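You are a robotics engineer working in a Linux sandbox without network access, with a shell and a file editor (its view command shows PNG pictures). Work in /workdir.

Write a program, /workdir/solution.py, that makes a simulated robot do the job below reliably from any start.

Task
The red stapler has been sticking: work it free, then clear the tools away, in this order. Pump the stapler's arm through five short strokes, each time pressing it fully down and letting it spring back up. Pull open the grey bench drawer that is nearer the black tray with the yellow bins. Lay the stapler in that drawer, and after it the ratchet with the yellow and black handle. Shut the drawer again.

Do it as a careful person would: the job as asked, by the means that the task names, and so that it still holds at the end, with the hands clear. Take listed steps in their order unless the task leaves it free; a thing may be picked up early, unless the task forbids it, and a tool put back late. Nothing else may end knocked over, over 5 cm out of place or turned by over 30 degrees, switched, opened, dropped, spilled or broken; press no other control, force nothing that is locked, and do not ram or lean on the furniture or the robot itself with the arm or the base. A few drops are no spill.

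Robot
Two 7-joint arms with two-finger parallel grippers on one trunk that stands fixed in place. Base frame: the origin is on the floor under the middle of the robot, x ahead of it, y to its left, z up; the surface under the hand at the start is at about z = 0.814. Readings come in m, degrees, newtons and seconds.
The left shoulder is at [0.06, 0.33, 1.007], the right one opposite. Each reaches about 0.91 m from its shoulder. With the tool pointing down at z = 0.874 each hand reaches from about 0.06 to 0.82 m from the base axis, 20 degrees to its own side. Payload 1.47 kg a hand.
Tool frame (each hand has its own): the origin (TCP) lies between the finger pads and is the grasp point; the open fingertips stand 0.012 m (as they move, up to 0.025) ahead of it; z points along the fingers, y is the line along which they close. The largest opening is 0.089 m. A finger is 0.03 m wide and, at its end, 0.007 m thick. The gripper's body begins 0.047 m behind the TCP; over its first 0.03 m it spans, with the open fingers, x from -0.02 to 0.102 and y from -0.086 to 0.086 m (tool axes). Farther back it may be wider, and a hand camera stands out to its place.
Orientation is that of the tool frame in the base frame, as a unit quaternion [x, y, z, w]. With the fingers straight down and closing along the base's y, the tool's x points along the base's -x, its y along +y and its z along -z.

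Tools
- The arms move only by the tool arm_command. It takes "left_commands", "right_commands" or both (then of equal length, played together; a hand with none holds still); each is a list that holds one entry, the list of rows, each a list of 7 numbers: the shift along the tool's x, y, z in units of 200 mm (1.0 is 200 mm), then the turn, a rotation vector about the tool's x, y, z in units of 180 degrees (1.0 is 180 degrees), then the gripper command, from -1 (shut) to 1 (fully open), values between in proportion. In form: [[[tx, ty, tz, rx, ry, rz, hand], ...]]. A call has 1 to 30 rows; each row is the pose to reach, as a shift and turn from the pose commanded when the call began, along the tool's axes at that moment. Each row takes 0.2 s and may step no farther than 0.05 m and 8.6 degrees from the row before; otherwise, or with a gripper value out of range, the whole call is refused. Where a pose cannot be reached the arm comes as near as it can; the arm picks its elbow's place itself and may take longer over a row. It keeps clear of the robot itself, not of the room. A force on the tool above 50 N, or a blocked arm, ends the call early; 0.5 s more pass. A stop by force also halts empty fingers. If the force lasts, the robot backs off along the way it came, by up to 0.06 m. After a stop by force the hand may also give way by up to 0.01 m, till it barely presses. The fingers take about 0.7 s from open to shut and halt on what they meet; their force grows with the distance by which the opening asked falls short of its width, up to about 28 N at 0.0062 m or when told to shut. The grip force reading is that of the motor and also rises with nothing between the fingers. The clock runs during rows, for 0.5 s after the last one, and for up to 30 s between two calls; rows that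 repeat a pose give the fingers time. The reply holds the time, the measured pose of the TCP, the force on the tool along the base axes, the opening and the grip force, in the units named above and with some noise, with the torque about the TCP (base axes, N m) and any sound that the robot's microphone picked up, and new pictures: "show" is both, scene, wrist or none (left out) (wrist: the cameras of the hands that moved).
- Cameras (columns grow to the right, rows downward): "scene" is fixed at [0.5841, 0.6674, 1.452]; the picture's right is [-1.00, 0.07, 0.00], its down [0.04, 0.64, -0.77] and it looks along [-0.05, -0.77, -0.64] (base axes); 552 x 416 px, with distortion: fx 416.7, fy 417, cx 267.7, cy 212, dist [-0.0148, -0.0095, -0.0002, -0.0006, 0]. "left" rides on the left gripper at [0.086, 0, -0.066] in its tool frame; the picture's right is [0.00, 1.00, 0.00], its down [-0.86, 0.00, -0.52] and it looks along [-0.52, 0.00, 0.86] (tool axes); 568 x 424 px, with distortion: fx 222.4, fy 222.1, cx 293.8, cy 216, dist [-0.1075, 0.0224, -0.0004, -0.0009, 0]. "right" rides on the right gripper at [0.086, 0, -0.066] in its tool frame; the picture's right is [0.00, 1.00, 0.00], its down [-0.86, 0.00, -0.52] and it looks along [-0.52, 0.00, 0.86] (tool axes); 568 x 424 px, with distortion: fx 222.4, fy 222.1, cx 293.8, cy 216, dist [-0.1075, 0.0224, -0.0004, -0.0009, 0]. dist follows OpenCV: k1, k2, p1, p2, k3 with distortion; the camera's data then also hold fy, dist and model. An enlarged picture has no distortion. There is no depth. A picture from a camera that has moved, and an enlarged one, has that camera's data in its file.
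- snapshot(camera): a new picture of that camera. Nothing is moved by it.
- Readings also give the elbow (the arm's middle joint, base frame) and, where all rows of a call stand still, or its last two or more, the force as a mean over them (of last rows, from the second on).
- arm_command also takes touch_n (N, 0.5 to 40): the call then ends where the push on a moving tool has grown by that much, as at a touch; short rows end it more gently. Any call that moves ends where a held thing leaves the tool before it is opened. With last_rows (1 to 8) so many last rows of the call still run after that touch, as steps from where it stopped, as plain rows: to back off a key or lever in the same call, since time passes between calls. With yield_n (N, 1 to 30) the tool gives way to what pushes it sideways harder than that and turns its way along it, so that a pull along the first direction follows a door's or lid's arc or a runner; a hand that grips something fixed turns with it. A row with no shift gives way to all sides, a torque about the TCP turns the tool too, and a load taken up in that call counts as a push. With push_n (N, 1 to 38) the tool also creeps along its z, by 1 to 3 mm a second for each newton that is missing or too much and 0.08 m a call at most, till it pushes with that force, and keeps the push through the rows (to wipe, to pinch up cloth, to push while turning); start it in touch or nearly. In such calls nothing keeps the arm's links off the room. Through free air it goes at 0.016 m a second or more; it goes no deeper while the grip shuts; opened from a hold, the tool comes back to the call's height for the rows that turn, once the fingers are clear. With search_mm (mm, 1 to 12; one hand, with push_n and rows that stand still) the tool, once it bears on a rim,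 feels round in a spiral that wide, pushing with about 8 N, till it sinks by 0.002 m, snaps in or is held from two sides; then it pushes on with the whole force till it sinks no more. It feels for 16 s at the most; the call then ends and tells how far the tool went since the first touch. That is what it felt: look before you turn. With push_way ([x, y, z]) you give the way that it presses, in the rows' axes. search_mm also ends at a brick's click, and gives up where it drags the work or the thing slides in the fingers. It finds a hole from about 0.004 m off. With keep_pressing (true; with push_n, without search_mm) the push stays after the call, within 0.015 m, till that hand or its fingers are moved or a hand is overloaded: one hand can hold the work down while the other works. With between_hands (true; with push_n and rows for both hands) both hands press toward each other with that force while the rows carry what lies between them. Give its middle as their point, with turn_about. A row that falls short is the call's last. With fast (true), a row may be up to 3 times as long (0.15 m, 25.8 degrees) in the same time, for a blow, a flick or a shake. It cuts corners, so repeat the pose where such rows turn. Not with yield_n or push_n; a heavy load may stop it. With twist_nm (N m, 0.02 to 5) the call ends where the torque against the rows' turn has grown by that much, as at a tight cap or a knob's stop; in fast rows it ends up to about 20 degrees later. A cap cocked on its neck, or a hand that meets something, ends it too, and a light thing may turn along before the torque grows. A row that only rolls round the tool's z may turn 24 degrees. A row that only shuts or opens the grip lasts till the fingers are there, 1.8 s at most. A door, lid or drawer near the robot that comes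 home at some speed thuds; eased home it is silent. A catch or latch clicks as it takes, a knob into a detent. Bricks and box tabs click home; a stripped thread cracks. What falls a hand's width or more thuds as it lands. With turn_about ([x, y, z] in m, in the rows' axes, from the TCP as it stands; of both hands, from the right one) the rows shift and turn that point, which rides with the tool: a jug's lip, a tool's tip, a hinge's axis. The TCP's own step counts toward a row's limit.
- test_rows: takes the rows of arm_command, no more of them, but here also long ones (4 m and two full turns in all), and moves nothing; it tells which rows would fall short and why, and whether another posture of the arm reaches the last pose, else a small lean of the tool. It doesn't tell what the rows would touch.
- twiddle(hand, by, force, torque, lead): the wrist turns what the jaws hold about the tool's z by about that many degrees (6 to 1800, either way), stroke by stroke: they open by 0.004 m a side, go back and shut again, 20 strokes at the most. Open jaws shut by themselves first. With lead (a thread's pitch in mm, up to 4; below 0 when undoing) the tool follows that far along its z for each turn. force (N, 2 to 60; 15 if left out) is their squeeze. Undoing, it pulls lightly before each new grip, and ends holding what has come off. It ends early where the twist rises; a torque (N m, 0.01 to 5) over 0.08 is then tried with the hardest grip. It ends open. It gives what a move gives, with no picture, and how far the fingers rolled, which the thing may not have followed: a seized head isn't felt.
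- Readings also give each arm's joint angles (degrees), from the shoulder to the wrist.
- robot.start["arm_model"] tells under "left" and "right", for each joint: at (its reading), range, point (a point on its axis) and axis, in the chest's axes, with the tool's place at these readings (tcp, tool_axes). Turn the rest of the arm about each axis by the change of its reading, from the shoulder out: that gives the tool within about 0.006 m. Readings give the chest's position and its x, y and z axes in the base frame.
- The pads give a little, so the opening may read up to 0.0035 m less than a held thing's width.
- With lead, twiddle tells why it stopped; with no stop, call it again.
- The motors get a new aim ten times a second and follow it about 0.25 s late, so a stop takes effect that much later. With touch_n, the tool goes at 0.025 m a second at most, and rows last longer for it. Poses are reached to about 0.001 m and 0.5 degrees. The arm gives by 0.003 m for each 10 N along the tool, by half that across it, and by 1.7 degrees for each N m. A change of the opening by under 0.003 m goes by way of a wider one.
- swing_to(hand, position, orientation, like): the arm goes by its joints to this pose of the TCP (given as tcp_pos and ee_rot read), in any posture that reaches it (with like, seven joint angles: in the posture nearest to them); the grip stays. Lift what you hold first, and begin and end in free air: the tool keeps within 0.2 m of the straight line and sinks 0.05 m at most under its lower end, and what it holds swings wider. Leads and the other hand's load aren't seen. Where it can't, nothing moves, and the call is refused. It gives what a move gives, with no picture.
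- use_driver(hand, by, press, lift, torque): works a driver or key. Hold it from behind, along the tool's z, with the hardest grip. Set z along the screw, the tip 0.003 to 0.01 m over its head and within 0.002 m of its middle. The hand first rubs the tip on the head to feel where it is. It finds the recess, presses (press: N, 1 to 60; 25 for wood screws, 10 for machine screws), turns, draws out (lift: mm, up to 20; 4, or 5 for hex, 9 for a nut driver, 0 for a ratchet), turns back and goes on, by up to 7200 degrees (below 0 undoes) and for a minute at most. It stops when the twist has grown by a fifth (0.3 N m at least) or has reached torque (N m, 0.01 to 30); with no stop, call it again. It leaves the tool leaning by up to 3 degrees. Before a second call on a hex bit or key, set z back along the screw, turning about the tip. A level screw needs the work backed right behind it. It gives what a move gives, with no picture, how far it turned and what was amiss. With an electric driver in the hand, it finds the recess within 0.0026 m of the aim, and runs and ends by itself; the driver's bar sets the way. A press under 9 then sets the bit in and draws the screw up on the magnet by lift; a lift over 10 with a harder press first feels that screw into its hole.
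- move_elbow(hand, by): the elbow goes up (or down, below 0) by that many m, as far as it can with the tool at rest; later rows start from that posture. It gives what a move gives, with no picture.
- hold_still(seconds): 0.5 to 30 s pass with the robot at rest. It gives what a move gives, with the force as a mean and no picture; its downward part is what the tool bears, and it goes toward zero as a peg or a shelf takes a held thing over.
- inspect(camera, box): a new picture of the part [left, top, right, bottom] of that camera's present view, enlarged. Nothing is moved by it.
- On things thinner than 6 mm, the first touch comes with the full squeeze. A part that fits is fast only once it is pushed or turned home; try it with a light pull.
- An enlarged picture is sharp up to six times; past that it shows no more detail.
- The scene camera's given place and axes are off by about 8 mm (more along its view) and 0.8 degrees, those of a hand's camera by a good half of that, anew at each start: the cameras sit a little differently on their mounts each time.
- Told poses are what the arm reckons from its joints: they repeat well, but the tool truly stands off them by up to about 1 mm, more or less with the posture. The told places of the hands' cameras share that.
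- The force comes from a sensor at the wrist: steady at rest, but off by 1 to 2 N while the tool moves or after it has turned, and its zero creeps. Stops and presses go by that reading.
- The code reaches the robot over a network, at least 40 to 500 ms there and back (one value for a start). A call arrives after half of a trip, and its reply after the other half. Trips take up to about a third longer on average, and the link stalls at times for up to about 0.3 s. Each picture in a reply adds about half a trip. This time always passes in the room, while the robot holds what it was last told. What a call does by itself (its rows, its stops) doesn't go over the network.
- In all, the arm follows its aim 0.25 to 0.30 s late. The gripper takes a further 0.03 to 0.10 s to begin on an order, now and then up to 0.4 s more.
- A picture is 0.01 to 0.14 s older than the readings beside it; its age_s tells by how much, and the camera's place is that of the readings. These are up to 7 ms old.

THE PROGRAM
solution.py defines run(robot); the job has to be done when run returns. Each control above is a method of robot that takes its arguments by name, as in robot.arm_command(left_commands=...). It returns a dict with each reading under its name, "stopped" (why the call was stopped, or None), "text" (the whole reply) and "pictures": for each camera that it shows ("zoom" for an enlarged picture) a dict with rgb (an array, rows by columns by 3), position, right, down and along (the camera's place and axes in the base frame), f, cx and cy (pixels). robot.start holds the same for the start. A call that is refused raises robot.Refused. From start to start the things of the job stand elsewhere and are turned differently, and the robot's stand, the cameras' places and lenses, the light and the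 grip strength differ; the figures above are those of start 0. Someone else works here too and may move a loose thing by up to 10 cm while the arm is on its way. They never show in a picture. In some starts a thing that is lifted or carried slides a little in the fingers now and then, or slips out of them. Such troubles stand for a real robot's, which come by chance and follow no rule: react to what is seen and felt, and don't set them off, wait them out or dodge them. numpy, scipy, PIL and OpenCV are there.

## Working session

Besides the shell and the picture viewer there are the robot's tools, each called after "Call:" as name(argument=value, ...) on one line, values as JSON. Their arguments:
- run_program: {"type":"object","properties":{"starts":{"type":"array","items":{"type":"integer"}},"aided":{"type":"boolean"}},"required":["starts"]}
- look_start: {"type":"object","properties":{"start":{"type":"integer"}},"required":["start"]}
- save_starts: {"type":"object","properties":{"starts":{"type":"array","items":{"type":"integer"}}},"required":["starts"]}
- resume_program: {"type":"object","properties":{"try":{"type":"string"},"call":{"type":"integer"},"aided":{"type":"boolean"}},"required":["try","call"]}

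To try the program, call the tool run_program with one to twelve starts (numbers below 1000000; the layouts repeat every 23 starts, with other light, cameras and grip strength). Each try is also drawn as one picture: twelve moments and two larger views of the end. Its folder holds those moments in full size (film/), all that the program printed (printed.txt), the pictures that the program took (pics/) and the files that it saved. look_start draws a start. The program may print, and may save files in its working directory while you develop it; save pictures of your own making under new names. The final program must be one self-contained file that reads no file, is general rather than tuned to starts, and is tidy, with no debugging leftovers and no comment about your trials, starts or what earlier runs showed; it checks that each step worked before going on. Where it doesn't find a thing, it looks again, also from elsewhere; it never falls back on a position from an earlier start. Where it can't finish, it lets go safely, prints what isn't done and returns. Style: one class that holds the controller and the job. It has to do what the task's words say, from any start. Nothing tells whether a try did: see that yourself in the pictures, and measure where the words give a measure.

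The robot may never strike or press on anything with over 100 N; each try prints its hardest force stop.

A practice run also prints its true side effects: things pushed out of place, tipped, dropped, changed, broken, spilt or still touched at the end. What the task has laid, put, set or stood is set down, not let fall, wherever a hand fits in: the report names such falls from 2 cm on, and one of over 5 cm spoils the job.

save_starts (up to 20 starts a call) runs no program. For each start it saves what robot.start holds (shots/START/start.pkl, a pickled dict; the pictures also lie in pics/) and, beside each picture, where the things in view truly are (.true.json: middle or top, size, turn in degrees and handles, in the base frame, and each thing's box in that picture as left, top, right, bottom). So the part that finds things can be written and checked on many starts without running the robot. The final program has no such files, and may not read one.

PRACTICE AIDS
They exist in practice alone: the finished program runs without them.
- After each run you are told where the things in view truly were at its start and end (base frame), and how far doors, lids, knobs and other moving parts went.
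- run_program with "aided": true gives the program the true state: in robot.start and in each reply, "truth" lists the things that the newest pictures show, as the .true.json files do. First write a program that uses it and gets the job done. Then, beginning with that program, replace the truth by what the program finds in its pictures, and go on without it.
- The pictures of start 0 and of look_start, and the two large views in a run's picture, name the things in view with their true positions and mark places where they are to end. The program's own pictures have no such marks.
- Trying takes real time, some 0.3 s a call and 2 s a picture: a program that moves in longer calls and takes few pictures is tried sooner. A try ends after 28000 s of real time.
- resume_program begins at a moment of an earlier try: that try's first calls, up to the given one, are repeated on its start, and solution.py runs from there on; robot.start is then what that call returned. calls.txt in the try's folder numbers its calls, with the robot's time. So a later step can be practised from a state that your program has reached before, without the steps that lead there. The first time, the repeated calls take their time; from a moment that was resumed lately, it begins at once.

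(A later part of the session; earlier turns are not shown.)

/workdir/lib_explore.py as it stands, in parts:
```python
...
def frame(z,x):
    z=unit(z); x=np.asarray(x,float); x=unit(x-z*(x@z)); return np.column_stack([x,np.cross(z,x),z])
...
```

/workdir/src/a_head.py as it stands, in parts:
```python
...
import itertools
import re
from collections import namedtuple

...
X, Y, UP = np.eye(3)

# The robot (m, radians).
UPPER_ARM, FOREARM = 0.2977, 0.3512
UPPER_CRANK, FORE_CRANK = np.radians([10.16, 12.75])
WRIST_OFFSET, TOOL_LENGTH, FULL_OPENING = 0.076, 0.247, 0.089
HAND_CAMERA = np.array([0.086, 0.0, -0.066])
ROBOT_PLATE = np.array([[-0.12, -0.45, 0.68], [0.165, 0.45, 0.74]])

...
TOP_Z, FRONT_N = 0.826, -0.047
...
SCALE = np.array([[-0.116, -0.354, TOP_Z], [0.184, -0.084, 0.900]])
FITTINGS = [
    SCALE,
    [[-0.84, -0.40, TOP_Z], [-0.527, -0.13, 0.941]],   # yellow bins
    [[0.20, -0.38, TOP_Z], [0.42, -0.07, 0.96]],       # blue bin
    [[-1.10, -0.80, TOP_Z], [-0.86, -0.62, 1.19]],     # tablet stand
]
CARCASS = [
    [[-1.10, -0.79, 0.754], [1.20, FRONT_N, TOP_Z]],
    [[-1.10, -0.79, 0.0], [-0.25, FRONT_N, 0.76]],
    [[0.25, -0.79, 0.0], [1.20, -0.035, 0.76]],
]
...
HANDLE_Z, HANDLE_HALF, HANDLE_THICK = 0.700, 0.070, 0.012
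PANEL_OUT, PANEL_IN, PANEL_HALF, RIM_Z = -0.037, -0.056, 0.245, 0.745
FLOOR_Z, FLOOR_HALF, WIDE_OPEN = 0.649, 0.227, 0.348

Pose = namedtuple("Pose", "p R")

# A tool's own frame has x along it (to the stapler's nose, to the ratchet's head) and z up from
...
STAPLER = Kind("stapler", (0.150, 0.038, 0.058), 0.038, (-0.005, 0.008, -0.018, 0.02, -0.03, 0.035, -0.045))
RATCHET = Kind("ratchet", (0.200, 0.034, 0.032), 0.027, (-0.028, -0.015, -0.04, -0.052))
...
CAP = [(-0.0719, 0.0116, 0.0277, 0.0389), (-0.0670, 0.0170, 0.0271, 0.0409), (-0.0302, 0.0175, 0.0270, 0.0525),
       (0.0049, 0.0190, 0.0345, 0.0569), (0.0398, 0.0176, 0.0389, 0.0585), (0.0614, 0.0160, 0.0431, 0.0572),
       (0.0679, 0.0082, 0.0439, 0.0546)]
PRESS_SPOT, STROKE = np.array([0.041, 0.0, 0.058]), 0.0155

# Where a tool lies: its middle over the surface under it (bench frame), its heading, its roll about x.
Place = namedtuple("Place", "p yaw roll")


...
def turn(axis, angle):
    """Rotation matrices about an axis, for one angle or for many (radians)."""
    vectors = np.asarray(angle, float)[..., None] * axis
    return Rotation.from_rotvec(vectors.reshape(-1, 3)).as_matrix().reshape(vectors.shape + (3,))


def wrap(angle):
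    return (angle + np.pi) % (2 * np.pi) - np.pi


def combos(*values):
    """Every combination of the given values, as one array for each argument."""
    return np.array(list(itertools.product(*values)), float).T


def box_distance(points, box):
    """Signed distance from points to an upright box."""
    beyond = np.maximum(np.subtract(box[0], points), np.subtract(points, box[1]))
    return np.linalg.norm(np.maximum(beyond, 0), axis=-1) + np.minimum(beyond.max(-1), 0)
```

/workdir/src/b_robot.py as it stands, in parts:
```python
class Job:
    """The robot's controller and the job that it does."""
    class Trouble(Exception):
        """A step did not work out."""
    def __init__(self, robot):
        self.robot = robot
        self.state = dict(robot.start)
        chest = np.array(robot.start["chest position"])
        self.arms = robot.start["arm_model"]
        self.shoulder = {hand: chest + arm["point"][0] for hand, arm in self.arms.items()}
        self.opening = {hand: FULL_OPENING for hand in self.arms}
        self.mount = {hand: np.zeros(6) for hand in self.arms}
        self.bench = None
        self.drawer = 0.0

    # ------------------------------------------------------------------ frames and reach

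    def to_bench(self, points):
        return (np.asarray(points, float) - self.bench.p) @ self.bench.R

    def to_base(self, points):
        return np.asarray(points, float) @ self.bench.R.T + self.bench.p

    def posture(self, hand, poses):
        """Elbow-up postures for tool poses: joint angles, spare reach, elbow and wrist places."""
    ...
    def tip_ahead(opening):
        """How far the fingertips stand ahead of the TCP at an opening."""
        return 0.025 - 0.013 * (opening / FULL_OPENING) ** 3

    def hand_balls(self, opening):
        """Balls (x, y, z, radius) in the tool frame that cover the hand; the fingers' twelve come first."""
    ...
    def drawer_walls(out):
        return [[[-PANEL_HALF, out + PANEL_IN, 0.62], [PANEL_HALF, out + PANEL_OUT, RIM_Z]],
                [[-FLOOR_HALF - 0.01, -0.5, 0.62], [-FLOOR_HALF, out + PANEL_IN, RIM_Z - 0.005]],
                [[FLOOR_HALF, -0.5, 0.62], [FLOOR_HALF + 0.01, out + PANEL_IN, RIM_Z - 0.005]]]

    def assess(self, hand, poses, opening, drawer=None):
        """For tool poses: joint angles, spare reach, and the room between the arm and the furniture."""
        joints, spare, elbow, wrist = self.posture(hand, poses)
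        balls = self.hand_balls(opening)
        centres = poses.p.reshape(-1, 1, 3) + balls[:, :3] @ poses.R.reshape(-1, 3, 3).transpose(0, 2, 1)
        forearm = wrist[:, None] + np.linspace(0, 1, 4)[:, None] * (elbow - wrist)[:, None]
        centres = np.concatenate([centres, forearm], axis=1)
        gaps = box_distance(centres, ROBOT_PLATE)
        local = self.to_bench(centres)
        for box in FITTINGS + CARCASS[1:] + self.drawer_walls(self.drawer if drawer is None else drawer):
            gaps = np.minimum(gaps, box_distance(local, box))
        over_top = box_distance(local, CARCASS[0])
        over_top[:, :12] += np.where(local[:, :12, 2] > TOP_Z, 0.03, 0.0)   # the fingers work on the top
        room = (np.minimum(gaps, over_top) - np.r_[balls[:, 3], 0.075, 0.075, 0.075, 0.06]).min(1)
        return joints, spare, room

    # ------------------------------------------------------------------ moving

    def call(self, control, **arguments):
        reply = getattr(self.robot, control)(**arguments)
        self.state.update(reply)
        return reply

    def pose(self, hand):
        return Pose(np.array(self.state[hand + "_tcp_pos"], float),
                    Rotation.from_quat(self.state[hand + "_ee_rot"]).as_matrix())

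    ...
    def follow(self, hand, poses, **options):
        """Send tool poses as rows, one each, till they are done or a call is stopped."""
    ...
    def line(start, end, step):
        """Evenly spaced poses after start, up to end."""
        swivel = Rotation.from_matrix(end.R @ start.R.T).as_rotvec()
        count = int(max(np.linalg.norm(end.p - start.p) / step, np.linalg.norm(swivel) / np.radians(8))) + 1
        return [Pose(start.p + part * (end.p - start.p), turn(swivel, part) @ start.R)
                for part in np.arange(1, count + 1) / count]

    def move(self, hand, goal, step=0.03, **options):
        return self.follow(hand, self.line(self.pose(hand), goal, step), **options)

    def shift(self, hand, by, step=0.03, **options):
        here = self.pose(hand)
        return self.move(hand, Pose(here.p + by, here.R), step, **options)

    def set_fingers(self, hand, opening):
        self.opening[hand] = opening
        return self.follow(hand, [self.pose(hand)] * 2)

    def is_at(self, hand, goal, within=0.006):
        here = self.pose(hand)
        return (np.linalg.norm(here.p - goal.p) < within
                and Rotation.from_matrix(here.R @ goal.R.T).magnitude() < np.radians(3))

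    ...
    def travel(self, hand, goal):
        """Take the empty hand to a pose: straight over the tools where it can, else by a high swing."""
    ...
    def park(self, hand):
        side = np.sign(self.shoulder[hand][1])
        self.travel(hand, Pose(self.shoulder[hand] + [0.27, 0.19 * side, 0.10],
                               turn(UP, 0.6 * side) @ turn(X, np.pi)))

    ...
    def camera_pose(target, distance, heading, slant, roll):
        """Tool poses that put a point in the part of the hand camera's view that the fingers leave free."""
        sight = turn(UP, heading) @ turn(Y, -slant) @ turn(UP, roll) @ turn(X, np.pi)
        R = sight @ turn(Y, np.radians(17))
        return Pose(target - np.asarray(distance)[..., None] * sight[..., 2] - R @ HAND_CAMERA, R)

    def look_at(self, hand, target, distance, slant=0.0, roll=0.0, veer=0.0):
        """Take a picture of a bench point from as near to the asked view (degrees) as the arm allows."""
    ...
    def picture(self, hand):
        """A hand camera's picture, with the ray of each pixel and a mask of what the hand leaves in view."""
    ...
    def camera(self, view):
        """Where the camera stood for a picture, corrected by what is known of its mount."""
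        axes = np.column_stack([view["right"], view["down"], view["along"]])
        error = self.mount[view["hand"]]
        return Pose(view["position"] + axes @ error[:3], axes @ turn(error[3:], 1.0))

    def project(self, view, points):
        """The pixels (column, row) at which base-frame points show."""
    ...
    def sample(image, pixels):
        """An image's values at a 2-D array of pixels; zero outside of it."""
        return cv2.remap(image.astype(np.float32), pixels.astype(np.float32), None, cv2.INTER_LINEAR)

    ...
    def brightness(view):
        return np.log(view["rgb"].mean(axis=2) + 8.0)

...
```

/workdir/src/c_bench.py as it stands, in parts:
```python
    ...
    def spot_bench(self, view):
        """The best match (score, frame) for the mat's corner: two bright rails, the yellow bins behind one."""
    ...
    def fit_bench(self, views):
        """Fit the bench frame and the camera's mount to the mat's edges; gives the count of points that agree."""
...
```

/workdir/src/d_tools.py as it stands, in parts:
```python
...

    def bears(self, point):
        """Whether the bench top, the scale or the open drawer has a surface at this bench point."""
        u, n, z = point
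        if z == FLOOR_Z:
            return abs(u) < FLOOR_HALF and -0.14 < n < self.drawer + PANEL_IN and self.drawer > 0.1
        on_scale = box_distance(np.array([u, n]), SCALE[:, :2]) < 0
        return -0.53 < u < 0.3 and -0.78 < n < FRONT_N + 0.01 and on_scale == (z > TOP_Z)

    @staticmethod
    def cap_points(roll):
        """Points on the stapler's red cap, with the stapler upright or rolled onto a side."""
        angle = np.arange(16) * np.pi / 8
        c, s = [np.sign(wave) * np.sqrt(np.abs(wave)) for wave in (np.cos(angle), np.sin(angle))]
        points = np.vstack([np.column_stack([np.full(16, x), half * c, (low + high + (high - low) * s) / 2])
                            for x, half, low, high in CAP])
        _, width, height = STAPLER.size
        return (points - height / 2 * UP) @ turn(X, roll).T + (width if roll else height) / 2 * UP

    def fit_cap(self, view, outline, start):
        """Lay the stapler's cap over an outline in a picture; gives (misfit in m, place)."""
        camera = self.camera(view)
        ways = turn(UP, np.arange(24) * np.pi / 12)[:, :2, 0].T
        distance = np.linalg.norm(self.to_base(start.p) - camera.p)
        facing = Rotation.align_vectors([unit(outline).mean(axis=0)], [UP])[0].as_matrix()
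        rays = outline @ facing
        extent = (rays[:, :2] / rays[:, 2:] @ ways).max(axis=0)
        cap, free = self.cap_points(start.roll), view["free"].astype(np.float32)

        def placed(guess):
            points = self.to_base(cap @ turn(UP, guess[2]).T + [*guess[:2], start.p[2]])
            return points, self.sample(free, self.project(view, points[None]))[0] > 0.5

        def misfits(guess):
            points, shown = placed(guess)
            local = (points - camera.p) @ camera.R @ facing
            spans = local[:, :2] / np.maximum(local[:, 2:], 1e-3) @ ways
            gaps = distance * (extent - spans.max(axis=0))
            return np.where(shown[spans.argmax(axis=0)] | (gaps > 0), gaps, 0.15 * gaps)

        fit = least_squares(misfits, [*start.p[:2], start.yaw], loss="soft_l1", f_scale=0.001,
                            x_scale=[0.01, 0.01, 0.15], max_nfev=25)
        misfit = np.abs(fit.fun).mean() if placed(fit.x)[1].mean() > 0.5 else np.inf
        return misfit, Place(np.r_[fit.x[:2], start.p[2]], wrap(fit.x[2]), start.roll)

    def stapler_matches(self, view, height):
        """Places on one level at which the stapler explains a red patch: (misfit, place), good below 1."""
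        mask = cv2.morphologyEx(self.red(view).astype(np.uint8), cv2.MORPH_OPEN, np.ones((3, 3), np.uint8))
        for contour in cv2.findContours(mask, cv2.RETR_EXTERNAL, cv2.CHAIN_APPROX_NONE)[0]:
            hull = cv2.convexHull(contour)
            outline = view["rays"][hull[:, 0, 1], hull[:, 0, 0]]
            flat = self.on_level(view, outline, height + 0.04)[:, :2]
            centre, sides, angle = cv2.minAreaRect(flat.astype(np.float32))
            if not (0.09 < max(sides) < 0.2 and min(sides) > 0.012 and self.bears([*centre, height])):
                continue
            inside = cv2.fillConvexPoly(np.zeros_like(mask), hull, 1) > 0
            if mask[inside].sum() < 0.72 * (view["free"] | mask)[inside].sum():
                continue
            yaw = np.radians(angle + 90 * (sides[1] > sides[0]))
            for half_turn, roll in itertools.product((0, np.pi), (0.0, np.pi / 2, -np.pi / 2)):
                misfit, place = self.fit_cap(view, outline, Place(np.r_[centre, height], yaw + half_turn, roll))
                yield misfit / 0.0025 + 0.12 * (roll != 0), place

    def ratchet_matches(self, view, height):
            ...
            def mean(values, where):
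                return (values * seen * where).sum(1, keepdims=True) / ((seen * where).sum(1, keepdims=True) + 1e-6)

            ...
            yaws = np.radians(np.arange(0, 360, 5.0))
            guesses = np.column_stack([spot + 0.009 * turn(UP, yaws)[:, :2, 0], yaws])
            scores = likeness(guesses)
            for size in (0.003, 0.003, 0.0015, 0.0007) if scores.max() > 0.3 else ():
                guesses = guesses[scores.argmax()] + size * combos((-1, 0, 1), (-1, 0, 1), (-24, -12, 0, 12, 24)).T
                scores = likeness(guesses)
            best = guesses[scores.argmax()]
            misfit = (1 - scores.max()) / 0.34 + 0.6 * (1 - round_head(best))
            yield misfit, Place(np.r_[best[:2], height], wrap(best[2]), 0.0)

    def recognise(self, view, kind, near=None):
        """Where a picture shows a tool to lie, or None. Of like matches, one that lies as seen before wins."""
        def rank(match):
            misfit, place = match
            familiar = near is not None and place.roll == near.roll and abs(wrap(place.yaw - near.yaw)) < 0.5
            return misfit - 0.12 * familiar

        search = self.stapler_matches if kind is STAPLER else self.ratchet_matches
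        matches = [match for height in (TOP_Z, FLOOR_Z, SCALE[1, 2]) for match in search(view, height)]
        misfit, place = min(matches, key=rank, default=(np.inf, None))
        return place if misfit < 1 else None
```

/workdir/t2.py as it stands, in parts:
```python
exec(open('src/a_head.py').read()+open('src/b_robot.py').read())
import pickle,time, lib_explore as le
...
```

View /workdir/pics/a.png

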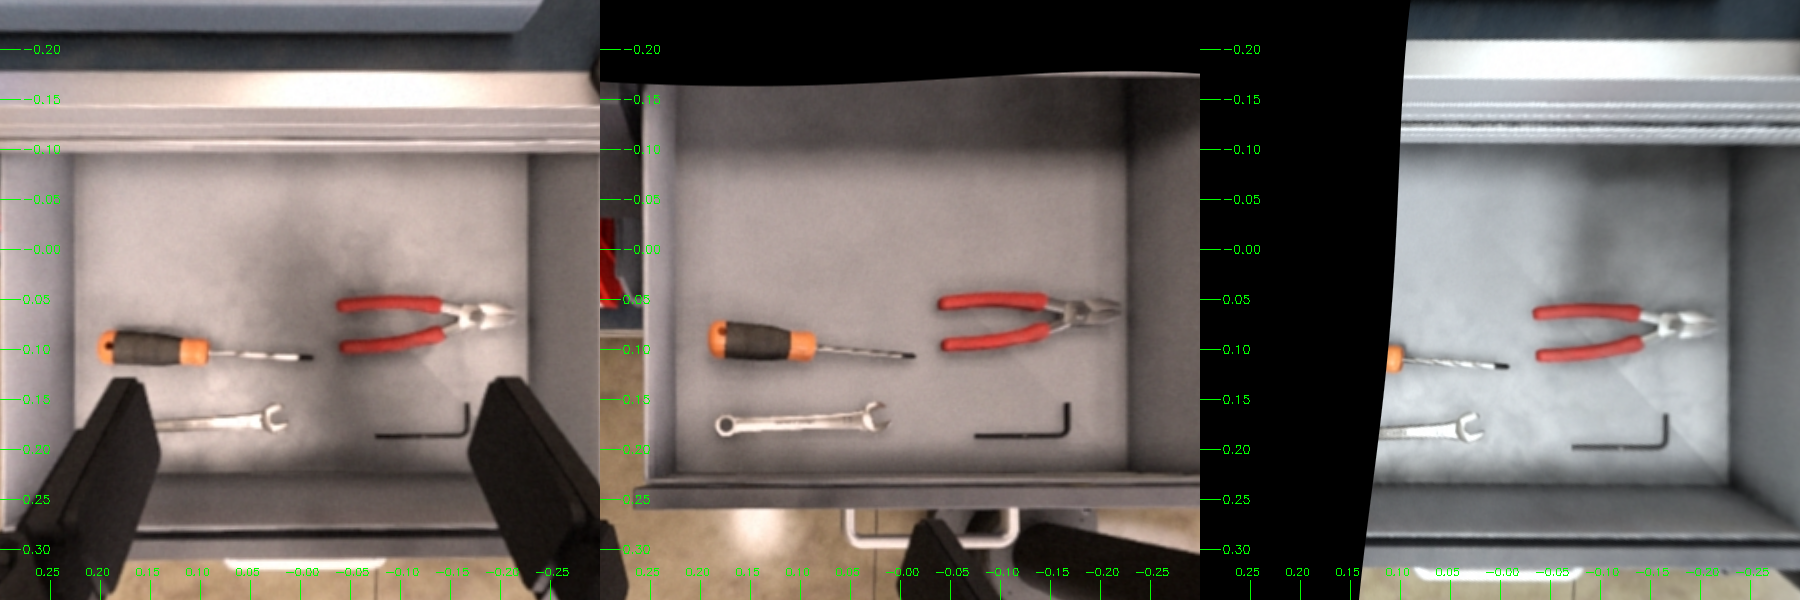

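```bash
cd /workdir && cp -r src src_v0 && python3 - <<'E'
import re
a=open('src/a_head.py').read()
a=a.replace("import re\n","")
a=a.replace("[0.165, 0.45, 0.74]","[0.17, 0.45, 0.74]")
a=a.replace('''# The robot (m, radians).
''','''# The robot (m, radians). Seen from the front of the bench, the tools lie to the right of the drawer.
TOOL_HAND, DRAWER_HAND = "right", "left"
''')
a=a.replace('''FLOOR_Z, FLOOR_HALF, WIDE_OPEN = 0.649, 0.227, 0.348
''','''FLOOR_Z, FLOOR_HALF, WIDE_OPEN = 0.649, 0.227, 0.348
HANDLE_OPENING = 0.032
MAP_CORNER, MAP_CELL = np.array([-0.24, -0.18]), 0.002
''')
a=a.replace('''PRESS_SPOT, STROKE = np.array([0.041, 0.0, 0.058]), 0.0155

# Where a tool lies: its middle over the surface under it (bench frame), its heading, its roll about x.
Place = namedtuple("Place", "p yaw roll")
''','''HINGE, FULL_DIP = np.array([-0.06, 0.0, 0.024]), np.radians(9)
PRESS_SPOT, STROKE, STROKES = np.array([0.041, 0.0, 0.057]), 0.015, 5

# Where a tool lies: its middle over the surface under it (bench frame), its heading, its roll about x,
# and how far the stapler's arm is down.
Place = namedtuple("Place", "p yaw roll dip", defaults=(0.0, 0.0))

# A pose of the hand in a tool's own frame, with the opening that the fingers come with.
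Grip = namedtuple("Grip", "p R opening")
''')
a+='''
def size_as_it_lies(kind, roll):
    length, width, height = kind.size
    return np.array([length, height, width] if roll else kind.size)


def box_points(kind, roll):
    """Points along the long edges of the box round a tool, in its own frame."""
    return combos(np.linspace(-0.5, 0.5, 7), (-0.5, 0.5), (0, 1)).T * size_as_it_lies(kind, roll)


def placed(points, place):
    """Points of a tool's own frame in the bench frame, for one place or for many."""
    return place.p[..., None, :] + points @ turn(UP, -np.asarray(place.yaw))

'''.replace("\n",'\n',1)
a=a.replace("0)\n\n\n\ndef size","0)\n\n\ndef size")
open('src/a_head.py','w').write(a+"\n")

b=open('src/b_robot.py').read()
b=b.replace('''        self.drawer = 0.0

''','''        self.drawer = 0.0
        self.handle_grip = None
        self.handle_bias = None
        self.floor_map = None
        self.places = {}
        self.trust = {}
        self.lifted = set()
        self.strokes = 0

''',1)
old=b[b.index("    def assess("):b.index("    # ------------------------------------------------------------------ moving")]
new='''    def clearance(self, points, drawer):
        """Distances from bench points to the robot's plate, the drawer and all that is fixed but the bench top."""
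        gaps = box_distance(self.to_base(points), ROBOT_PLATE)
        for box in FITTINGS + CARCASS[1:] + self.drawer_walls(drawer):
            gaps = np.minimum(gaps, box_distance(points, box))
        return gaps

    def distance_to(self, kind, points):
        place = self.places[kind]
        size = size_as_it_lies(kind, place.roll)
        return box_distance((points - place.p) @ turn(UP, place.yaw), [size * [-0.5, -0.5, 0], size * [0.5, 0.5, 0.95]])

    def assess(self, hand, poses, opening, drawer=None, touching=None, holding=None):
        """For tool poses: joint angles, spare reach, and the room between the arm and what is around it."""
        joints, spare, elbow, wrist = self.posture(hand, poses)
        balls = self.hand_balls(opening)
        centres = poses.p.reshape(-1, 1, 3) + balls[:, :3] @ poses.R.reshape(-1, 3, 3).transpose(0, 2, 1)
        forearm = wrist[:, None] + np.linspace(0, 1, 4)[:, None] * (elbow - wrist)[:, None]
        centres = self.to_bench(np.concatenate([centres, forearm], axis=1))
        finger = np.arange(centres.shape[1]) < 12
        gaps = np.minimum(self.clearance(centres, self.drawer if drawer is None else drawer),
                          box_distance(centres, CARCASS[0]) + 0.03 * (finger & (centres[..., 2] > TOP_Z)))
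        for kind in self.places.keys() - {holding}:
            gaps = np.minimum(gaps, self.distance_to(kind, centres) + 0.06 * finger * (kind is touching))
        return joints, spare, (gaps - np.r_[balls[:, 3], 0.075, 0.075, 0.075, 0.06]).min(1)

    def hand_at(self, place, grip, lift=0.0):
        """The hand's pose for a grip on a tool at one place, or at many."""
        p = placed(np.asarray(grip.p)[..., None, :], place)[..., 0, :]
        return Pose(self.to_base(p + lift * UP), self.bench.R @ turn(UP, place.yaw) @ grip.R)

'''
b=b.replace(old,new)
open('src/b_robot.py','w').write(b)

d=open('src/d_tools.py').read()
old=d[d.index("    def bears("):d.index("    def fit_cap(")]
new='''    def bears(self, point):
        """Whether the bench top, the scale or the open drawer has a surface at this bench point."""
        u, n, z = point
        if z == FLOOR_Z:
            return abs(u) < FLOOR_HALF and -0.14 < n < self.drawer + PANEL_IN
        on_scale = box_distance(np.array([u, n]), SCALE[:, :2]) < 0
        return -0.53 < u < 0.3 and -0.78 < n < FRONT_N + 0.01 and on_scale == (z > TOP_Z)

    @staticmethod
    def cap_points(roll, dip):
        """Points on the stapler's red cap, with the stapler upright or rolled onto a side."""
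        angle = np.arange(16) * np.pi / 8
        c, s = [np.sign(wave) * np.sqrt(np.abs(wave)) for wave in (np.cos(angle), np.sin(angle))]
        points = np.vstack([np.column_stack([np.full(16, x), half * c, (low + high + (high - low) * s) / 2])
                            for x, half, low, high in CAP])
        points = (points - HINGE) @ turn(Y, dip).T + HINGE
        return (points - STAPLER.size * UP / 2) @ turn(X, roll).T + size_as_it_lies(STAPLER, roll) * UP / 2

'''
d=d.replace(old,new)
d=d.replace("self.cap_points(start.roll)","self.cap_points(start.roll, start.dip)")
d=d.replace("def placed(guess):","def laid(guess):").replace("points, shown = placed(guess)","points, shown = laid(guess)").replace("placed(fit.x)","laid(fit.x)")
d=d.replace("return misfit, Place(np.r_[fit.x[:2], start.p[2]], wrap(fit.x[2]), start.roll)","return misfit, start._replace(p=np.r_[fit.x[:2], start.p[2]], yaw=wrap(fit.x[2]))")
d=d.replace('''            for half_turn, roll in itertools.product((0, np.pi), (0.0, np.pi / 2, -np.pi / 2)):
                misfit, place = self.fit_cap(view, outline, Place(np.r_[centre, height], yaw + half_turn, roll))
                yield misfit / 0.0025 + 0.12 * (roll != 0), place
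''','''            for half_turn in (0, np.pi):
                for lie in ((0.0, 0.0), (0.0, FULL_DIP), (np.pi / 2, 0.0), (-np.pi / 2, 0.0)):
                    misfit, place = self.fit_cap(view, outline, Place(np.r_[centre, height], yaw + half_turn, *lie))
                    yield misfit / 0.0025 + 0.15 * any(lie), place
''')
d=d.replace("Place(np.r_[best[:2], height], wrap(best[2]), 0.0)","Place(np.r_[best[:2], height], wrap(best[2]))")
old=d[d.index("    def recognise("):]
new='''    def recognise(self, view, kind):
        """Note where a picture shows a tool to lie; gives that place, or None.

        Which way round it lies is weighed over the pictures, since some views can't tell."""
        def alike(a, b):
            return b is not None and a.roll == b.roll and abs(wrap(a.yaw - b.yaw)) < 0.5

        search = self.stapler_matches if kind is STAPLER else self.ratchet_matches
        levels = (TOP_Z, FLOOR_Z, SCALE[1, 2]) if kind in self.lifted else (TOP_Z,)
        ranked = [(misfit - self.trust.get(kind, 0) * alike(place, self.places.get(kind)), misfit, place)
                  for height in levels for misfit, place in search(view, height)]
        rank, misfit, best = min(ranked, key=lambda match: match[0], default=(0, np.inf, None))
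        if misfit >= 1:
            return None
        self.trust[kind] = min([0.6] + [other - rank for other, _, place in ranked if not alike(place, best)])
        self.places[kind] = best
        return best

    def look_closely(self, kind):
        """Look at a tool where it was last seen, from other sides if need be; gives its place, or None."""
        place = self.places[kind]
        away = place.p - self.to_bench(self.shoulder[TOOL_HAND])
        across = np.degrees(wrap(2 * (place.yaw - np.arctan2(away[1], away[0])) + np.pi) / 2)
        sights = [(0.24, 35, -0.65 * across, across), (0.26, 0, 0, 0), (0.30, 20, 60, 0)]
        for sight in sights[kind is RATCHET:]:
            if self.recognise(self.look_at(TOOL_HAND, place.p + 0.016 * UP, *sight), kind):
                return self.places[kind]
        return None

    def find(self, kind):
        """Where a tool lies now. It is sought at its last place, then all over the mat and in the drawer."""
        if kind in self.places and self.look_closely(kind):
            return self.places[kind]
        targets = [[u, n, TOP_Z] for u, n in ((-0.32, -0.2), (-0.32, -0.52), (-0.1, -0.2), (-0.05, -0.5))]
        if kind in self.lifted:
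            targets.insert(1, [-0.06, self.drawer / 2 - 0.06, FLOOR_Z])
        for roll, target in itertools.product((0, 70), targets):
            self.places.pop(kind, None)
            if self.recognise(self.look_at(TOOL_HAND, target, 0.36, 10, roll), kind) and self.look_closely(kind):
                return self.places[kind]
        self.places.pop(kind, None)
        raise self.Trouble(f"the {kind.name} is nowhere to be seen")

    def line_up(self, kind, grip, lift):
        """Hover over a grip on a tool, till a picture from there shows that the hand is over it."""
        for _ in range(4):
            before = self.places[kind]
            self.travel(TOOL_HAND, self.hand_at(before, grip, lift))
            now = self.recognise(self.picture(TOOL_HAND), kind)
            if now is None or now.roll != before.roll:
                break
            moved = np.linalg.norm(now.p - before.p) + 0.04 * abs(wrap(now.yaw - before.yaw))
            if moved < 0.004:
                return now
            if moved > 0.025:
                break
        raise self.Trouble(f"the {kind.name} is no longer where it was")

'''
d=d.replace(old,new)
open('src/d_tools.py','w').write(d)

c=open('src/c_bench.py').read()
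c=c.rstrip()+'''

    def survey(self):
        """Find the bench frame, and the tools if they show."""
        self.bench = None
        self.park(DRAWER_HAND)
        for x, y in ((0.70, -0.28), (0.58, -0.55), (0.70, 0.0), (0.40, -0.70), (0.50, -0.30)):
            heading = np.arctan2(y - self.shoulder[TOOL_HAND][1], x)
            self.travel(TOOL_HAND, self.camera_pose(np.array([x, y, TOP_Z]), 0.48, heading, np.radians(10), 0.0))
            views = [self.picture(TOOL_HAND)]
            score, self.bench = self.spot_bench(views[0])
            if score > 1.45 and self.fit_bench(views) > 60:
                views += [self.look_at(TOOL_HAND, [u, n, TOP_Z], *sight) for u, n, *sight in (
                    (-0.33, -0.33, 0.42, 0, -70), (-0.36, -0.16, 0.24, 0, 0), (-0.20, -0.05, 0.36, 10, 70))]
                if self.fit_bench(views) > 200:
                    for view, kind in itertools.product(views, (STAPLER, RATCHET)):
                        self.recognise(view, kind)
                    return
            self.bench, self.mount[TOOL_HAND] = None, np.zeros(6)
        raise self.Trouble("the bench is nowhere to be seen")

'''
open('src/c_bench.py','w').write(c)
E
cat > src/e_pump.py <<'E'
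    # ------------------------------------------------------------------ pumping the stapler

    def plan_press(self):
        """How to set the shut fingers on the stapler's cap: as upright as reach allows, the camera at its side."""
        place = self.places[STAPLER]
        away = place.p - self.to_bench(self.shoulder[TOOL_HAND])
        heading = np.arctan2(away[1], away[0]) - place.yaw
        veer, lean, roll = np.radians(combos((-40, -20, 0, 20, 40), range(0, 66, 5), range(-180, 180, 10)))
        R = turn(UP, heading + veer) @ turn(Y, -lean) @ turn(UP, roll) @ turn(X, np.pi)
        corners = combos((-0.014, 0.014), (-0.006, 0.006), [self.tip_ahead(0)]).T @ R.transpose(0, 2, 1)
        lowest = corners[..., 2].min(axis=1)
        share = np.exp((lowest[:, None] - corners[..., 2]) / 0.002)
        contact = (share[..., None] * corners).sum(axis=1) / share.sum(axis=1, keepdims=True)
        aims = Grip(PRESS_SPOT - np.column_stack([contact[:, :2], lowest]), R, 0.0)
        cost = np.degrees(lean) + 25 * R[:, 0, 0] ** 2 + 10 / share.sum(axis=1)
        for lift in (0.02, -STROKE):
            joints, spare, room = self.assess(TOOL_HAND, self.hand_at(place, aims, lift), 0.0, touching=STAPLER)
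            cost += 0.03 * np.abs(joints[:, 6]) + 1000 * np.maximum(0.012 - np.minimum(spare, room), 0)
            cost[(spare < 0.001) | (room < 0.002)] = np.inf
        if np.isinf(cost.min()):
            raise self.Trouble("the stapler's arm is out of reach")
        return Grip(aims.p[cost.argmin()], R[cost.argmin()], 0.0)

    def stroke(self, gap, force):
        """Press down till a hard stop and let up at once; gives how far under the cap's top the stop came."""
        start = self.pose(TOOL_HAND)
        deep = Pose(start.p - (gap + STROKE + 0.004 + 0.0008 * force) * UP, start.R)
        back = [Pose(deep.p + (gap + STROKE) * part * UP, start.R) for part in (0.5, 1.0)]
        self.follow(TOOL_HAND, self.line(start, deep, 0.005) + back, touch_n=force, last_rows=len(back))
        return STROKE + start.p[2] - self.pose(TOOL_HAND).p[2]

    def pump(self):
        gap, force = 0.010, 12
        if self.find(STAPLER).roll:
            raise self.Trouble("the stapler lies on its side")
        aim = self.plan_press()
        self.set_fingers(TOOL_HAND, aim.opening)
        while not self.line_up(STAPLER, aim, gap).dip:
            if self.strokes == STROKES:
                return
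            depth = self.stroke(gap, force)
            self.strokes += 1
        raise self.Trouble("the stapler's arm stays down")

E
cat > src/f_drawer.py <<'E'
    # ------------------------------------------------------------------ the drawer

    def on_handle(self, grip, out, back=0.0):
        """The hand's pose on the handle of the drawer that far out, or backed off from it along the fingers."""
        return Pose(self.to_base(grip.p + out * Y - back * grip.R[..., 2]), self.bench.R @ grip.R)

    def plan_pull(self):
        """The grip on the handle that opens the drawer widest, and how wide that is."""
        tilt, lean, flip, along = combos(range(35, 61, 5), (-30, -15, 0, 15, 30), (1, -1), (-0.025, 0, 0.025))
        R = turn(X, -np.radians(tilt)) @ turn(Y, np.radians(lean)) @ turn(UP, flip * np.pi / 2 - np.pi / 2) @ turn(X, np.pi)
        grips = Grip(along[:, None] * X + HANDLE_Z * UP - 0.006 * R[..., 2], R, HANDLE_OPENING)
        corners = combos((-PANEL_HALF, PANEL_HALF), [PANEL_OUT], [HANDLE_Z]).T
        widest, going, last = np.zeros(len(R)), np.ones(len(R), bool), None
        cost = np.abs(tilt - 50) + 0.7 * np.abs(lean) + 200 * np.abs(along)
        for out in np.linspace(0, WIDE_OPEN, 59):
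            for back in (0.06, 0.0):
                joints, spare, room = self.assess(DRAWER_HAND, self.on_handle(grips, out, back), HANDLE_OPENING, out)
                going &= (spare > 0.004) & (room > 0.004)
            going &= last is None or np.abs(joints - last).max(axis=1) < 20
            going &= box_distance(self.to_base(corners + out * Y), ROBOT_PLATE).min() > 0.004
            widest[going], last = out, joints
            cost += going * 0.02 * (np.maximum(25 - joints[:, 5], 0) + np.maximum(np.abs(joints[:, 6]) - 130, 0))
        best = np.argmin(cost - 1000 * widest)
        if widest[best] < 0.18:
            raise self.Trouble("the drawer can't be pulled far enough from here")
        return Grip(grips.p[best], R[best], HANDLE_OPENING), widest[best]

    def spot_handle(self, view, reach):
        """How far out the handle's bright bar shows against the dark drawer front, or None."""
        step, half = 0.0005, 32
        outs = self.drawer + np.arange(-reach, reach, step)
        points = combos(outs, np.linspace(-0.05, 0.05, 21), [HANDLE_Z]).T.reshape(len(outs), -1, 3)
        layers = np.dstack([self.brightness(view), view["free"]])
        light, seen = np.moveaxis(self.sample(layers, self.project(view, self.to_base(points))), -1, 0)
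        profile = (light * seen).sum(axis=1) / (seen.sum(axis=1) + 1e-6)
        middle, beside = [ndimage.uniform_filter1d(profile, size) for size in (half, half // 3)]
        ridge = middle[half:-half] - np.maximum(beside[:-2 * half], beside[2 * half:])
        ridge *= ndimage.minimum_filter1d(seen.mean(axis=1), 2 * half)[half:-half] > 0.3
        return outs[half + ridge.argmax()] if ridge.max() > 0.25 else None

    def face_handle(self):
        """Stand before the handle and see how far out the drawer is. The first sight is of the shut drawer."""
        if self.opening[DRAWER_HAND] != HANDLE_OPENING:
            self.set_fingers(DRAWER_HAND, HANDLE_OPENING)
        for back in (0.06, 0.10, 0.15):
            self.travel(DRAWER_HAND, self.on_handle(self.handle_grip, self.drawer, back))
            out = self.spot_handle(self.picture(DRAWER_HAND), back)
            if out is not None:
                self.handle_bias = out if self.handle_bias is None else self.handle_bias
                self.drawer = max(out - self.handle_bias, 0.0)
                return
        raise self.Trouble("the drawer's handle is nowhere to be seen")

    def slide_drawer(self, goal):
        """Take the handle, bring the drawer to that opening, let go, and look where it has stayed."""
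        hand, grip = DRAWER_HAND, self.handle_grip
        self.park(TOOL_HAND)
        self.face_handle()
        self.move(hand, self.on_handle(grip, self.drawer, 0.04))
        if not self.move(hand, self.on_handle(grip, self.drawer), 0.005, touch_n=6)["stopped"]:
            self.set_fingers(hand, 0.0)
            if abs(self.width(hand) - HANDLE_THICK) < 0.005:
                ease = (1 - np.cos(np.linspace(0, np.pi, 28)[1:])) / 2
                self.follow(hand, [self.on_handle(grip, out) for out in self.drawer + ease * (max(goal, 0.015) - self.drawer)])
                if goal == 0 and not self.state["stopped"]:
                    self.move(hand, self.on_handle(grip, -0.012), 0.002, touch_n=10)
                self.drawer = max((self.to_bench(self.pose(hand).p) - grip.p)[1], 0.0)
            self.set_fingers(hand, HANDLE_OPENING)
        self.shift(hand, -0.06 * self.pose(hand).R[:, 2], 0.015)
        self.face_handle()

    def open_drawer(self):
        self.handle_grip, widest = self.plan_pull()
        self.slide_drawer(widest)
        if self.drawer < widest - 0.025:
            raise self.Trouble("the drawer did not come far enough out")
        self.park(DRAWER_HAND)

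    def shut_drawer(self):
        self.slide_drawer(0.0)
        if self.drawer > 0.003:
            raise self.Trouble("the drawer did not go home")

E
cat > src/g_stow.py <<'E'
    # ------------------------------------------------------------------ laying the tools in the drawer

    def map_floor(self, views):
        """For each cell of the drawer's floor, how far it is from what lies there (below 0 inside a thing)."""
        cells = MAP_CORNER + MAP_CELL * np.stack(np.meshgrid(np.arange(240), np.arange(250)), axis=-1)
        cells = np.dstack([cells, np.full(cells.shape[:2], FLOOR_Z)])
        known, taken = np.zeros((2,) + cells.shape[:2], bool)
        for view in views:
            pixels, eye = self.project(view, self.to_base(cells)), self.to_bench(self.camera(view).p)
            seen = self.sample(view["free"], pixels) > 0.99
            for height in (FLOOR_Z, RIM_Z, CARCASS[0][0][2], TOP_Z):
                u, n, _ = np.moveaxis(cells + (eye - cells) * (height - FLOOR_Z) / (eye[2] - FLOOR_Z), -1, 0)
                seen &= n > FRONT_N if height > RIM_Z else (np.abs(u) < FLOOR_HALF) & (n < self.drawer + PANEL_IN)
            seen = ndimage.binary_erosion(seen, iterations=5)
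            nearest = ndimage.distance_transform_edt(~seen, return_distances=False, return_indices=True)
            colour = self.sample(cv2.GaussianBlur(view["rgb"], (0, 0), 0.8), pixels)[tuple(nearest)]
            ground = cv2.medianBlur(colour.astype(np.uint8), 41)
            unlike = np.log(colour + 15) - np.log(ground + 15.0)
            sharp = np.abs(unlike - cv2.GaussianBlur(unlike, (0, 0), 2.5)).max(axis=2)
            taken |= seen & ((sharp > 0.07) | (np.abs(unlike).max(axis=2) > 0.45))
            known |= seen
        patches, _ = ndimage.label(ndimage.binary_closing(taken, iterations=3))
        taken = (patches > 0) & (np.bincount(patches.ravel())[patches] > 20)
        taken[0, 0] = True
        apart = MAP_CELL * (ndimage.distance_transform_edt(~taken) - ndimage.distance_transform_edt(taken))
        return np.where(ndimage.binary_dilation(known, iterations=5), apart, np.minimum(apart, 0.009))

    def grips(self, kind):
        """The ways to take a tool where it lies, one for each lean of the hand: (cost, grip, wrist angle)."""
        place = self.places[kind]
        width = size_as_it_lies(kind, place.roll)[1] if place.roll else kind.grip_width
        gaps = (0.002, 0.007, 0.012) if kind is STAPLER and not place.roll else (0.002,)
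        lean, flip, rank, gap = combos(range(-50, 51, 10), (0, np.pi), range(len(kind.grips)), gaps)
        R = turn(UP, flip) @ turn(Y, np.radians(lean)) @ turn(X, np.pi)
        height = gap - self.tip_ahead(width) * R[:, 2, 2] + 0.014 * np.abs(R[:, 2, 0])
        p = np.column_stack([np.take(kind.grips, rank.astype(int)) - 0.008 * R[:, 0, 2], 0 * gap, height])
        best = {}
        for play, price in ((0.030, 0.0), (0.014, 0.5)):
            opening = min(width + play, FULL_OPENING)
            cost = price + (lean / 30) ** 2 + 0.25 * rank + 80 * gap
            for lift in (0.07, 0.035, 0.0):
                poses = self.hand_at(place, Grip(p, R, opening), lift)
                joints, spare, room = self.assess(TOOL_HAND, poses, opening, touching=kind)
                cost += 25 * np.maximum(0.01 - np.minimum(spare, room), 0)
                cost[(spare < 0.001) | (room < 0.002)] = np.inf
            for i in np.flatnonzero(np.isfinite(cost)):
                if cost[i] < best.get((lean[i], flip[i]), [np.inf])[0]:
                    best[lean[i], flip[i]] = cost[i], Grip(p[i], R[i], opening), joints[i, 6]
        return sorted(best.values(), key=lambda entry: entry[0])

    @staticmethod
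    def entry(kind, spots):
        """Where tools come down past the bench's edge, to go lengthwise from there to spots on the floor."""
        way = turn(UP, spots.yaw)[..., 0]
        under = FRONT_N + 0.02 - placed(box_points(kind, spots.roll), spots)[..., 1].min(axis=-1)
        return spots._replace(p=spots.p + way * (np.maximum(under, 0) / (way[..., 1] + 1e-9))[..., None])

    def free_spots(self, kind):
        """Places for a tool on the drawer's floor, with a cost for what already lies at or near each."""
        roll = self.places[kind].roll
        u, n, z, yaw = combos(np.arange(-0.195, 0.2, 0.015), np.arange(-0.09, self.drawer - 0.08, 0.007), [FLOOR_Z],
                              np.radians(np.arange(0, 360, 15)))
        spots = Place(np.column_stack([u, n, z]), yaw, roll)
        entries, size = self.entry(kind, spots), size_as_it_lies(kind, roll)
        fits = np.ones(len(u), bool)
        for u, n, _ in (np.moveaxis(placed(box_points(kind, roll), at), -1, 0) for at in (spots, entries)):
            fits &= ((np.abs(u) < FLOOR_HALF - 0.012) & (n < self.drawer + PANEL_IN - 0.015) & (n > -0.165)).all(axis=1)
        slide = np.linalg.norm(entries.p - spots.p, axis=1)[fits]
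        spots = Place(spots.p[fits], yaw[fits], roll)
        footprint = np.vstack([combos(np.linspace(-0.5, 0.5, 15), np.linspace(-0.5, 0.5, 4), [0]).T * size,
                               combos(kind.grips[0] + np.linspace(-0.02, 0.02, 5), np.array([-1, 1]) * (size[1] / 2 + 0.01), [0]).T])
        cells = np.round((placed(footprint, spots)[..., :2] - MAP_CORNER) / MAP_CELL).astype(int)
        crowding = np.maximum(1 - self.floor_map[cells[..., 1], cells[..., 0]] / 0.012, 0) ** 2
        return spots, 20 * crowding.mean(axis=1) + 10 * slide

    def options(self, kind):
        """The ways to lay a tool in the drawer, the best first: (cost, grip, spot)."""
        spots, crowding = self.free_spots(kind)
        entries, grips = self.entry(kind, spots), self.grips(kind)
        opening = size_as_it_lies(kind, spots.roll)[1] + 0.008
        best, chosen = np.full(len(crowding), np.inf), np.zeros(len(crowding), int)
        for number, (price, grip, wrist) in enumerate(grips):
            cost = crowding + price
            left = np.flatnonzero(cost < np.minimum(best, best.min(initial=12) + 3))
            for at, lift in ((spots, 0.0), (entries, 0.09), (spots, 0.035), (entries, 0.15), (entries, 0.22)):
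                poses = self.hand_at(Place(at.p[left], at.yaw[left]), grip, lift)
                joints, spare, room = self.assess(TOOL_HAND, poses, opening, holding=kind)
                cost[left] += (30 * np.maximum(0.015 - np.minimum(spare, room), 0)
                               + 0.1 * ((joints[:, 6] - wrist) / 120) ** 2)
                left = left[(spare > 0.002) & (room > 0.004) & (cost[left] < best[left])]
            best[left], chosen[left] = cost[left], number
        return [(best[i], grips[chosen[i]][1], Place(spots.p[i], spots.yaw[i], spots.roll))
                for i in np.argsort(best)[:600] if np.isfinite(best[i])]

    def leaving_room(self, options, kind, later):
        """A tool's options, ranked with the best that each one leaves for the tool that comes later."""
        others = self.options(later) if later in self.places else []
        if not others:
            return options

        def spine(tool, spot):
            return placed(np.linspace(-0.42, 0.42, 7)[:, None] * tool.size[0] * X, spot)

        costs, spines = np.array([other[0] for other in others]), np.array([spine(later, other[2]) for other in others])

        def total(option):
            apart = np.linalg.norm(spines[:, :, None] - spine(kind, option[2]), axis=-1).min(axis=(1, 2))
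            return option[0] + (costs + 400 * np.maximum(0.07 - apart, 0)).min()

        return sorted(options, key=total)

    def plan_carry(self, kind, grip, spot):
        """Stations (u, n, z, yaw) for a tool on its way to a spot: low, and over the bench or the drawer throughout."""
        place, entry = self.places[kind], self.entry(kind, spot)
        gate = place.p[:2] if place.p[2] == FLOOR_Z else [np.clip(place.p[0], -0.18, 0.18), FRONT_N - 0.02]
        swivel = wrap(spot.yaw - place.yaw)
        for lift, swivel, early in itertools.product((0.035, 0.06, 0.095, 0.14),
                                                     (swivel, swivel - np.copysign(2 * np.pi, swivel)), (0.5, 1, 0)):
            height, yaw = place.p[2] + lift, place.yaw + swivel
            stations = np.array([[*place.p[:2], place.p[2] + 0.015, place.yaw], [*place.p[:2], height, place.yaw],
                                 [*gate, height, place.yaw + early * swivel], [*entry.p[:2], height, yaw],
                                 [*entry.p[:2], FLOOR_Z + 0.035, yaw], [*spot.p[:2], FLOOR_Z + 0.035, yaw]])
            way = self.through(stations[1:4], 0.02)
            points = placed(box_points(kind, place.roll), way)
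            gaps = [self.distance_to(other, points).min() for other in self.places.keys() - {kind}]
            if min(self.clearance(points, self.drawer).min(), *gaps, 1) < 0.015:
                continue
            joints, spare, room = self.assess(TOOL_HAND, self.hand_at(self.through(stations, 0.02), grip),
                                              kind.grip_width, holding=kind)
            if spare.min() > 0 and room.min() > 0.002 and np.abs(np.diff(joints, axis=0)).max() < 40:
                return stations
        return None

    @staticmethod
    def through(stations, step):
        """Places at short steps along a row of stations (u, n, z, yaw)."""
        legs = [np.linspace(a, b, int(max(np.linalg.norm(b[:3] - a[:3]) / step, abs(b[3] - a[3]) / 0.12)) + 2)[1:]
                for a, b in zip(stations, stations[1:])]
        steps = np.vstack([stations[:1], *legs])
        return Place(steps[:, :3], steps[:, 3])

    def plan_stowing(self, kind, later):
        options = self.options(kind)
        for _, grip, spot in self.leaving_room(options, kind, later)[:150]:
            stations = self.plan_carry(kind, grip, spot)
            if stations is not None:
                return grip, spot, stations
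        raise self.Trouble(f"the hand can't take the {kind.name} from where it lies to the drawer")

    def holds(self):
        return self.opening[TOOL_HAND] == 0 and self.width(TOOL_HAND) > 0.006

    def pick_up(self, kind, grip):
        self.set_fingers(TOOL_HAND, grip.opening)
        place = self.line_up(kind, grip, 0.07)
        goal = self.hand_at(place, grip)
        self.move(TOOL_HAND, goal, 0.005, touch_n=5)
        if self.is_at(TOOL_HAND, goal):
            self.set_fingers(TOOL_HAND, 0.0)
            if self.holds() and (place.roll or abs(self.width(TOOL_HAND) - kind.grip_width) < 0.007):
                self.lifted.add(kind)
                return
            self.set_fingers(TOOL_HAND, grip.opening)
        self.move(TOOL_HAND, self.hand_at(place, grip, 0.07), 0.015)
        raise self.Trouble(f"the fingers did not get round the {kind.name}")

    def carry(self, grip, stations, step):
        """Take the hand along stations; tells whether it got to the last one."""
        poses = [Pose(*pose) for pose in zip(*self.hand_at(self.through(stations, step), grip))]
        return not self.follow(TOOL_HAND, poses)["stopped"] and self.is_at(TOOL_HAND, poses[-1], 0.012)

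    def set_down(self, depth):
        """Lower what the hand holds till it bears, about that far down, and let go of it."""
        floor = self.pose(TOOL_HAND).p[2] - depth
        for force in (4, 9):
            above = self.pose(TOOL_HAND).p[2] - floor
            if above > 0.004:
                self.shift(TOOL_HAND, -(above + 0.012) * UP, 0.003, touch_n=force)
        self.set_fingers(TOOL_HAND, min(self.width(TOOL_HAND) + 0.012, FULL_OPENING))

    def stow(self, kind, later=None):
        if self.floor_map is None:
            self.floor_map = self.map_floor([self.look_at(TOOL_HAND, [u, self.drawer / 2 - 0.06, FLOOR_Z], 0.38, 10, roll)
                                             for u, roll in ((-0.08, -60), (0.06, 0))])
        self.find(kind)
        grip, spot, stations = self.plan_stowing(kind, later)
        self.pick_up(kind, grip)
        del self.places[kind]
        if not (self.carry(grip, stations[:4], 0.02) and self.carry(grip, stations[3:], 0.012) and self.holds()):
            raise self.Trouble(f"the {kind.name} did not get to the drawer")
        self.set_down(0.035)
        self.places[kind] = spot
        self.carry(grip, stations[:2:-1], 0.015)
        self.look_closely(kind)

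E
cat > src/h_job.py <<'E'
    # ------------------------------------------------------------------ the job

    def let_go(self):
        """Set down whatever the tool hand still holds."""
        if self.holds():
            self.set_down(self.pose(TOOL_HAND).p[2] - FLOOR_Z)
            self.shift(TOOL_HAND, 0.04 * UP, 0.012)

    def stand_clear(self):
        for hand in (DRAWER_HAND, TOOL_HAND):
            self.park(hand)

    def attempt(self, step, tries):
        """Try a step till it works; gives None, or the last thing that went wrong."""
        for _ in range(tries):
            try:
                self.let_go()
                return step()
            except (self.Trouble, self.robot.Refused) as error:
                trouble = error
        return trouble

    def run(self):
        steps = [("find the bench", self.survey, 2),
                 ("pump the stapler", self.pump, 6),
                 ("open the drawer", self.open_drawer, 3),
                 ("lay the stapler in the drawer", lambda: self.stow(STAPLER, later=RATCHET), 8),
                 ("lay the ratchet in the drawer", lambda: self.stow(RATCHET), 8),
                 ("shut the drawer", self.shut_drawer, 3)]
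        for number, (_, step, tries) in enumerate(steps):
            trouble = self.attempt(step, tries)
            if trouble:
                print(f"Stopped, since {trouble}. Not done: {'; '.join(name for name, *_ in steps[number:])}.")
                break
        trouble = self.attempt(self.stand_clear, 2)
        if trouble:
            print(f"The hands could not be taken clear: {trouble}.")

E
cat > src/z_run.py <<'E'

def run(robot):
    Job(robot).run()
E
tail -30 src/a_head.py; tail -3 src/b_robot.py | cat -A | cut -c1-60
```

```text
def wrap(angle):
    return (angle + np.pi) % (2 * np.pi) - np.pi


def combos(*values):
    """Every combination of the given values, as one array for each argument."""
    return np.array(list(itertools.product(*values)), float).T


def box_distance(points, box):
    """Signed distance from points to an upright box."""
    beyond = np.maximum(np.subtract(box[0], points), np.subtract(points, box[1]))
    return np.linalg.norm(np.maximum(beyond, 0), axis=-1) + np.minimum(beyond.max(-1), 0)


def size_as_it_lies(kind, roll):
    length, width, height = kind.size
    return np.array([length, height, width] if roll else kind.size)


def box_points(kind, roll):
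    """Points along the long edges of the box round a tool, in its own frame."""
    return combos(np.linspace(-0.5, 0.5, 7), (-0.5, 0.5), (0, 1)).T * size_as_it_lies(kind, roll)


def placed(points, place):
    """Points of a tool's own frame in the bench frame, for one place or for many."""
    return place.p[..., None, :] + points @ turn(UP, -np.asarray(place.yaw))


        strength = (r - g) * ((r - g > 0.22 * r + 8) & (np.a
        return strength > 0.4 * ndimage.maximum_filter(stren
$
```

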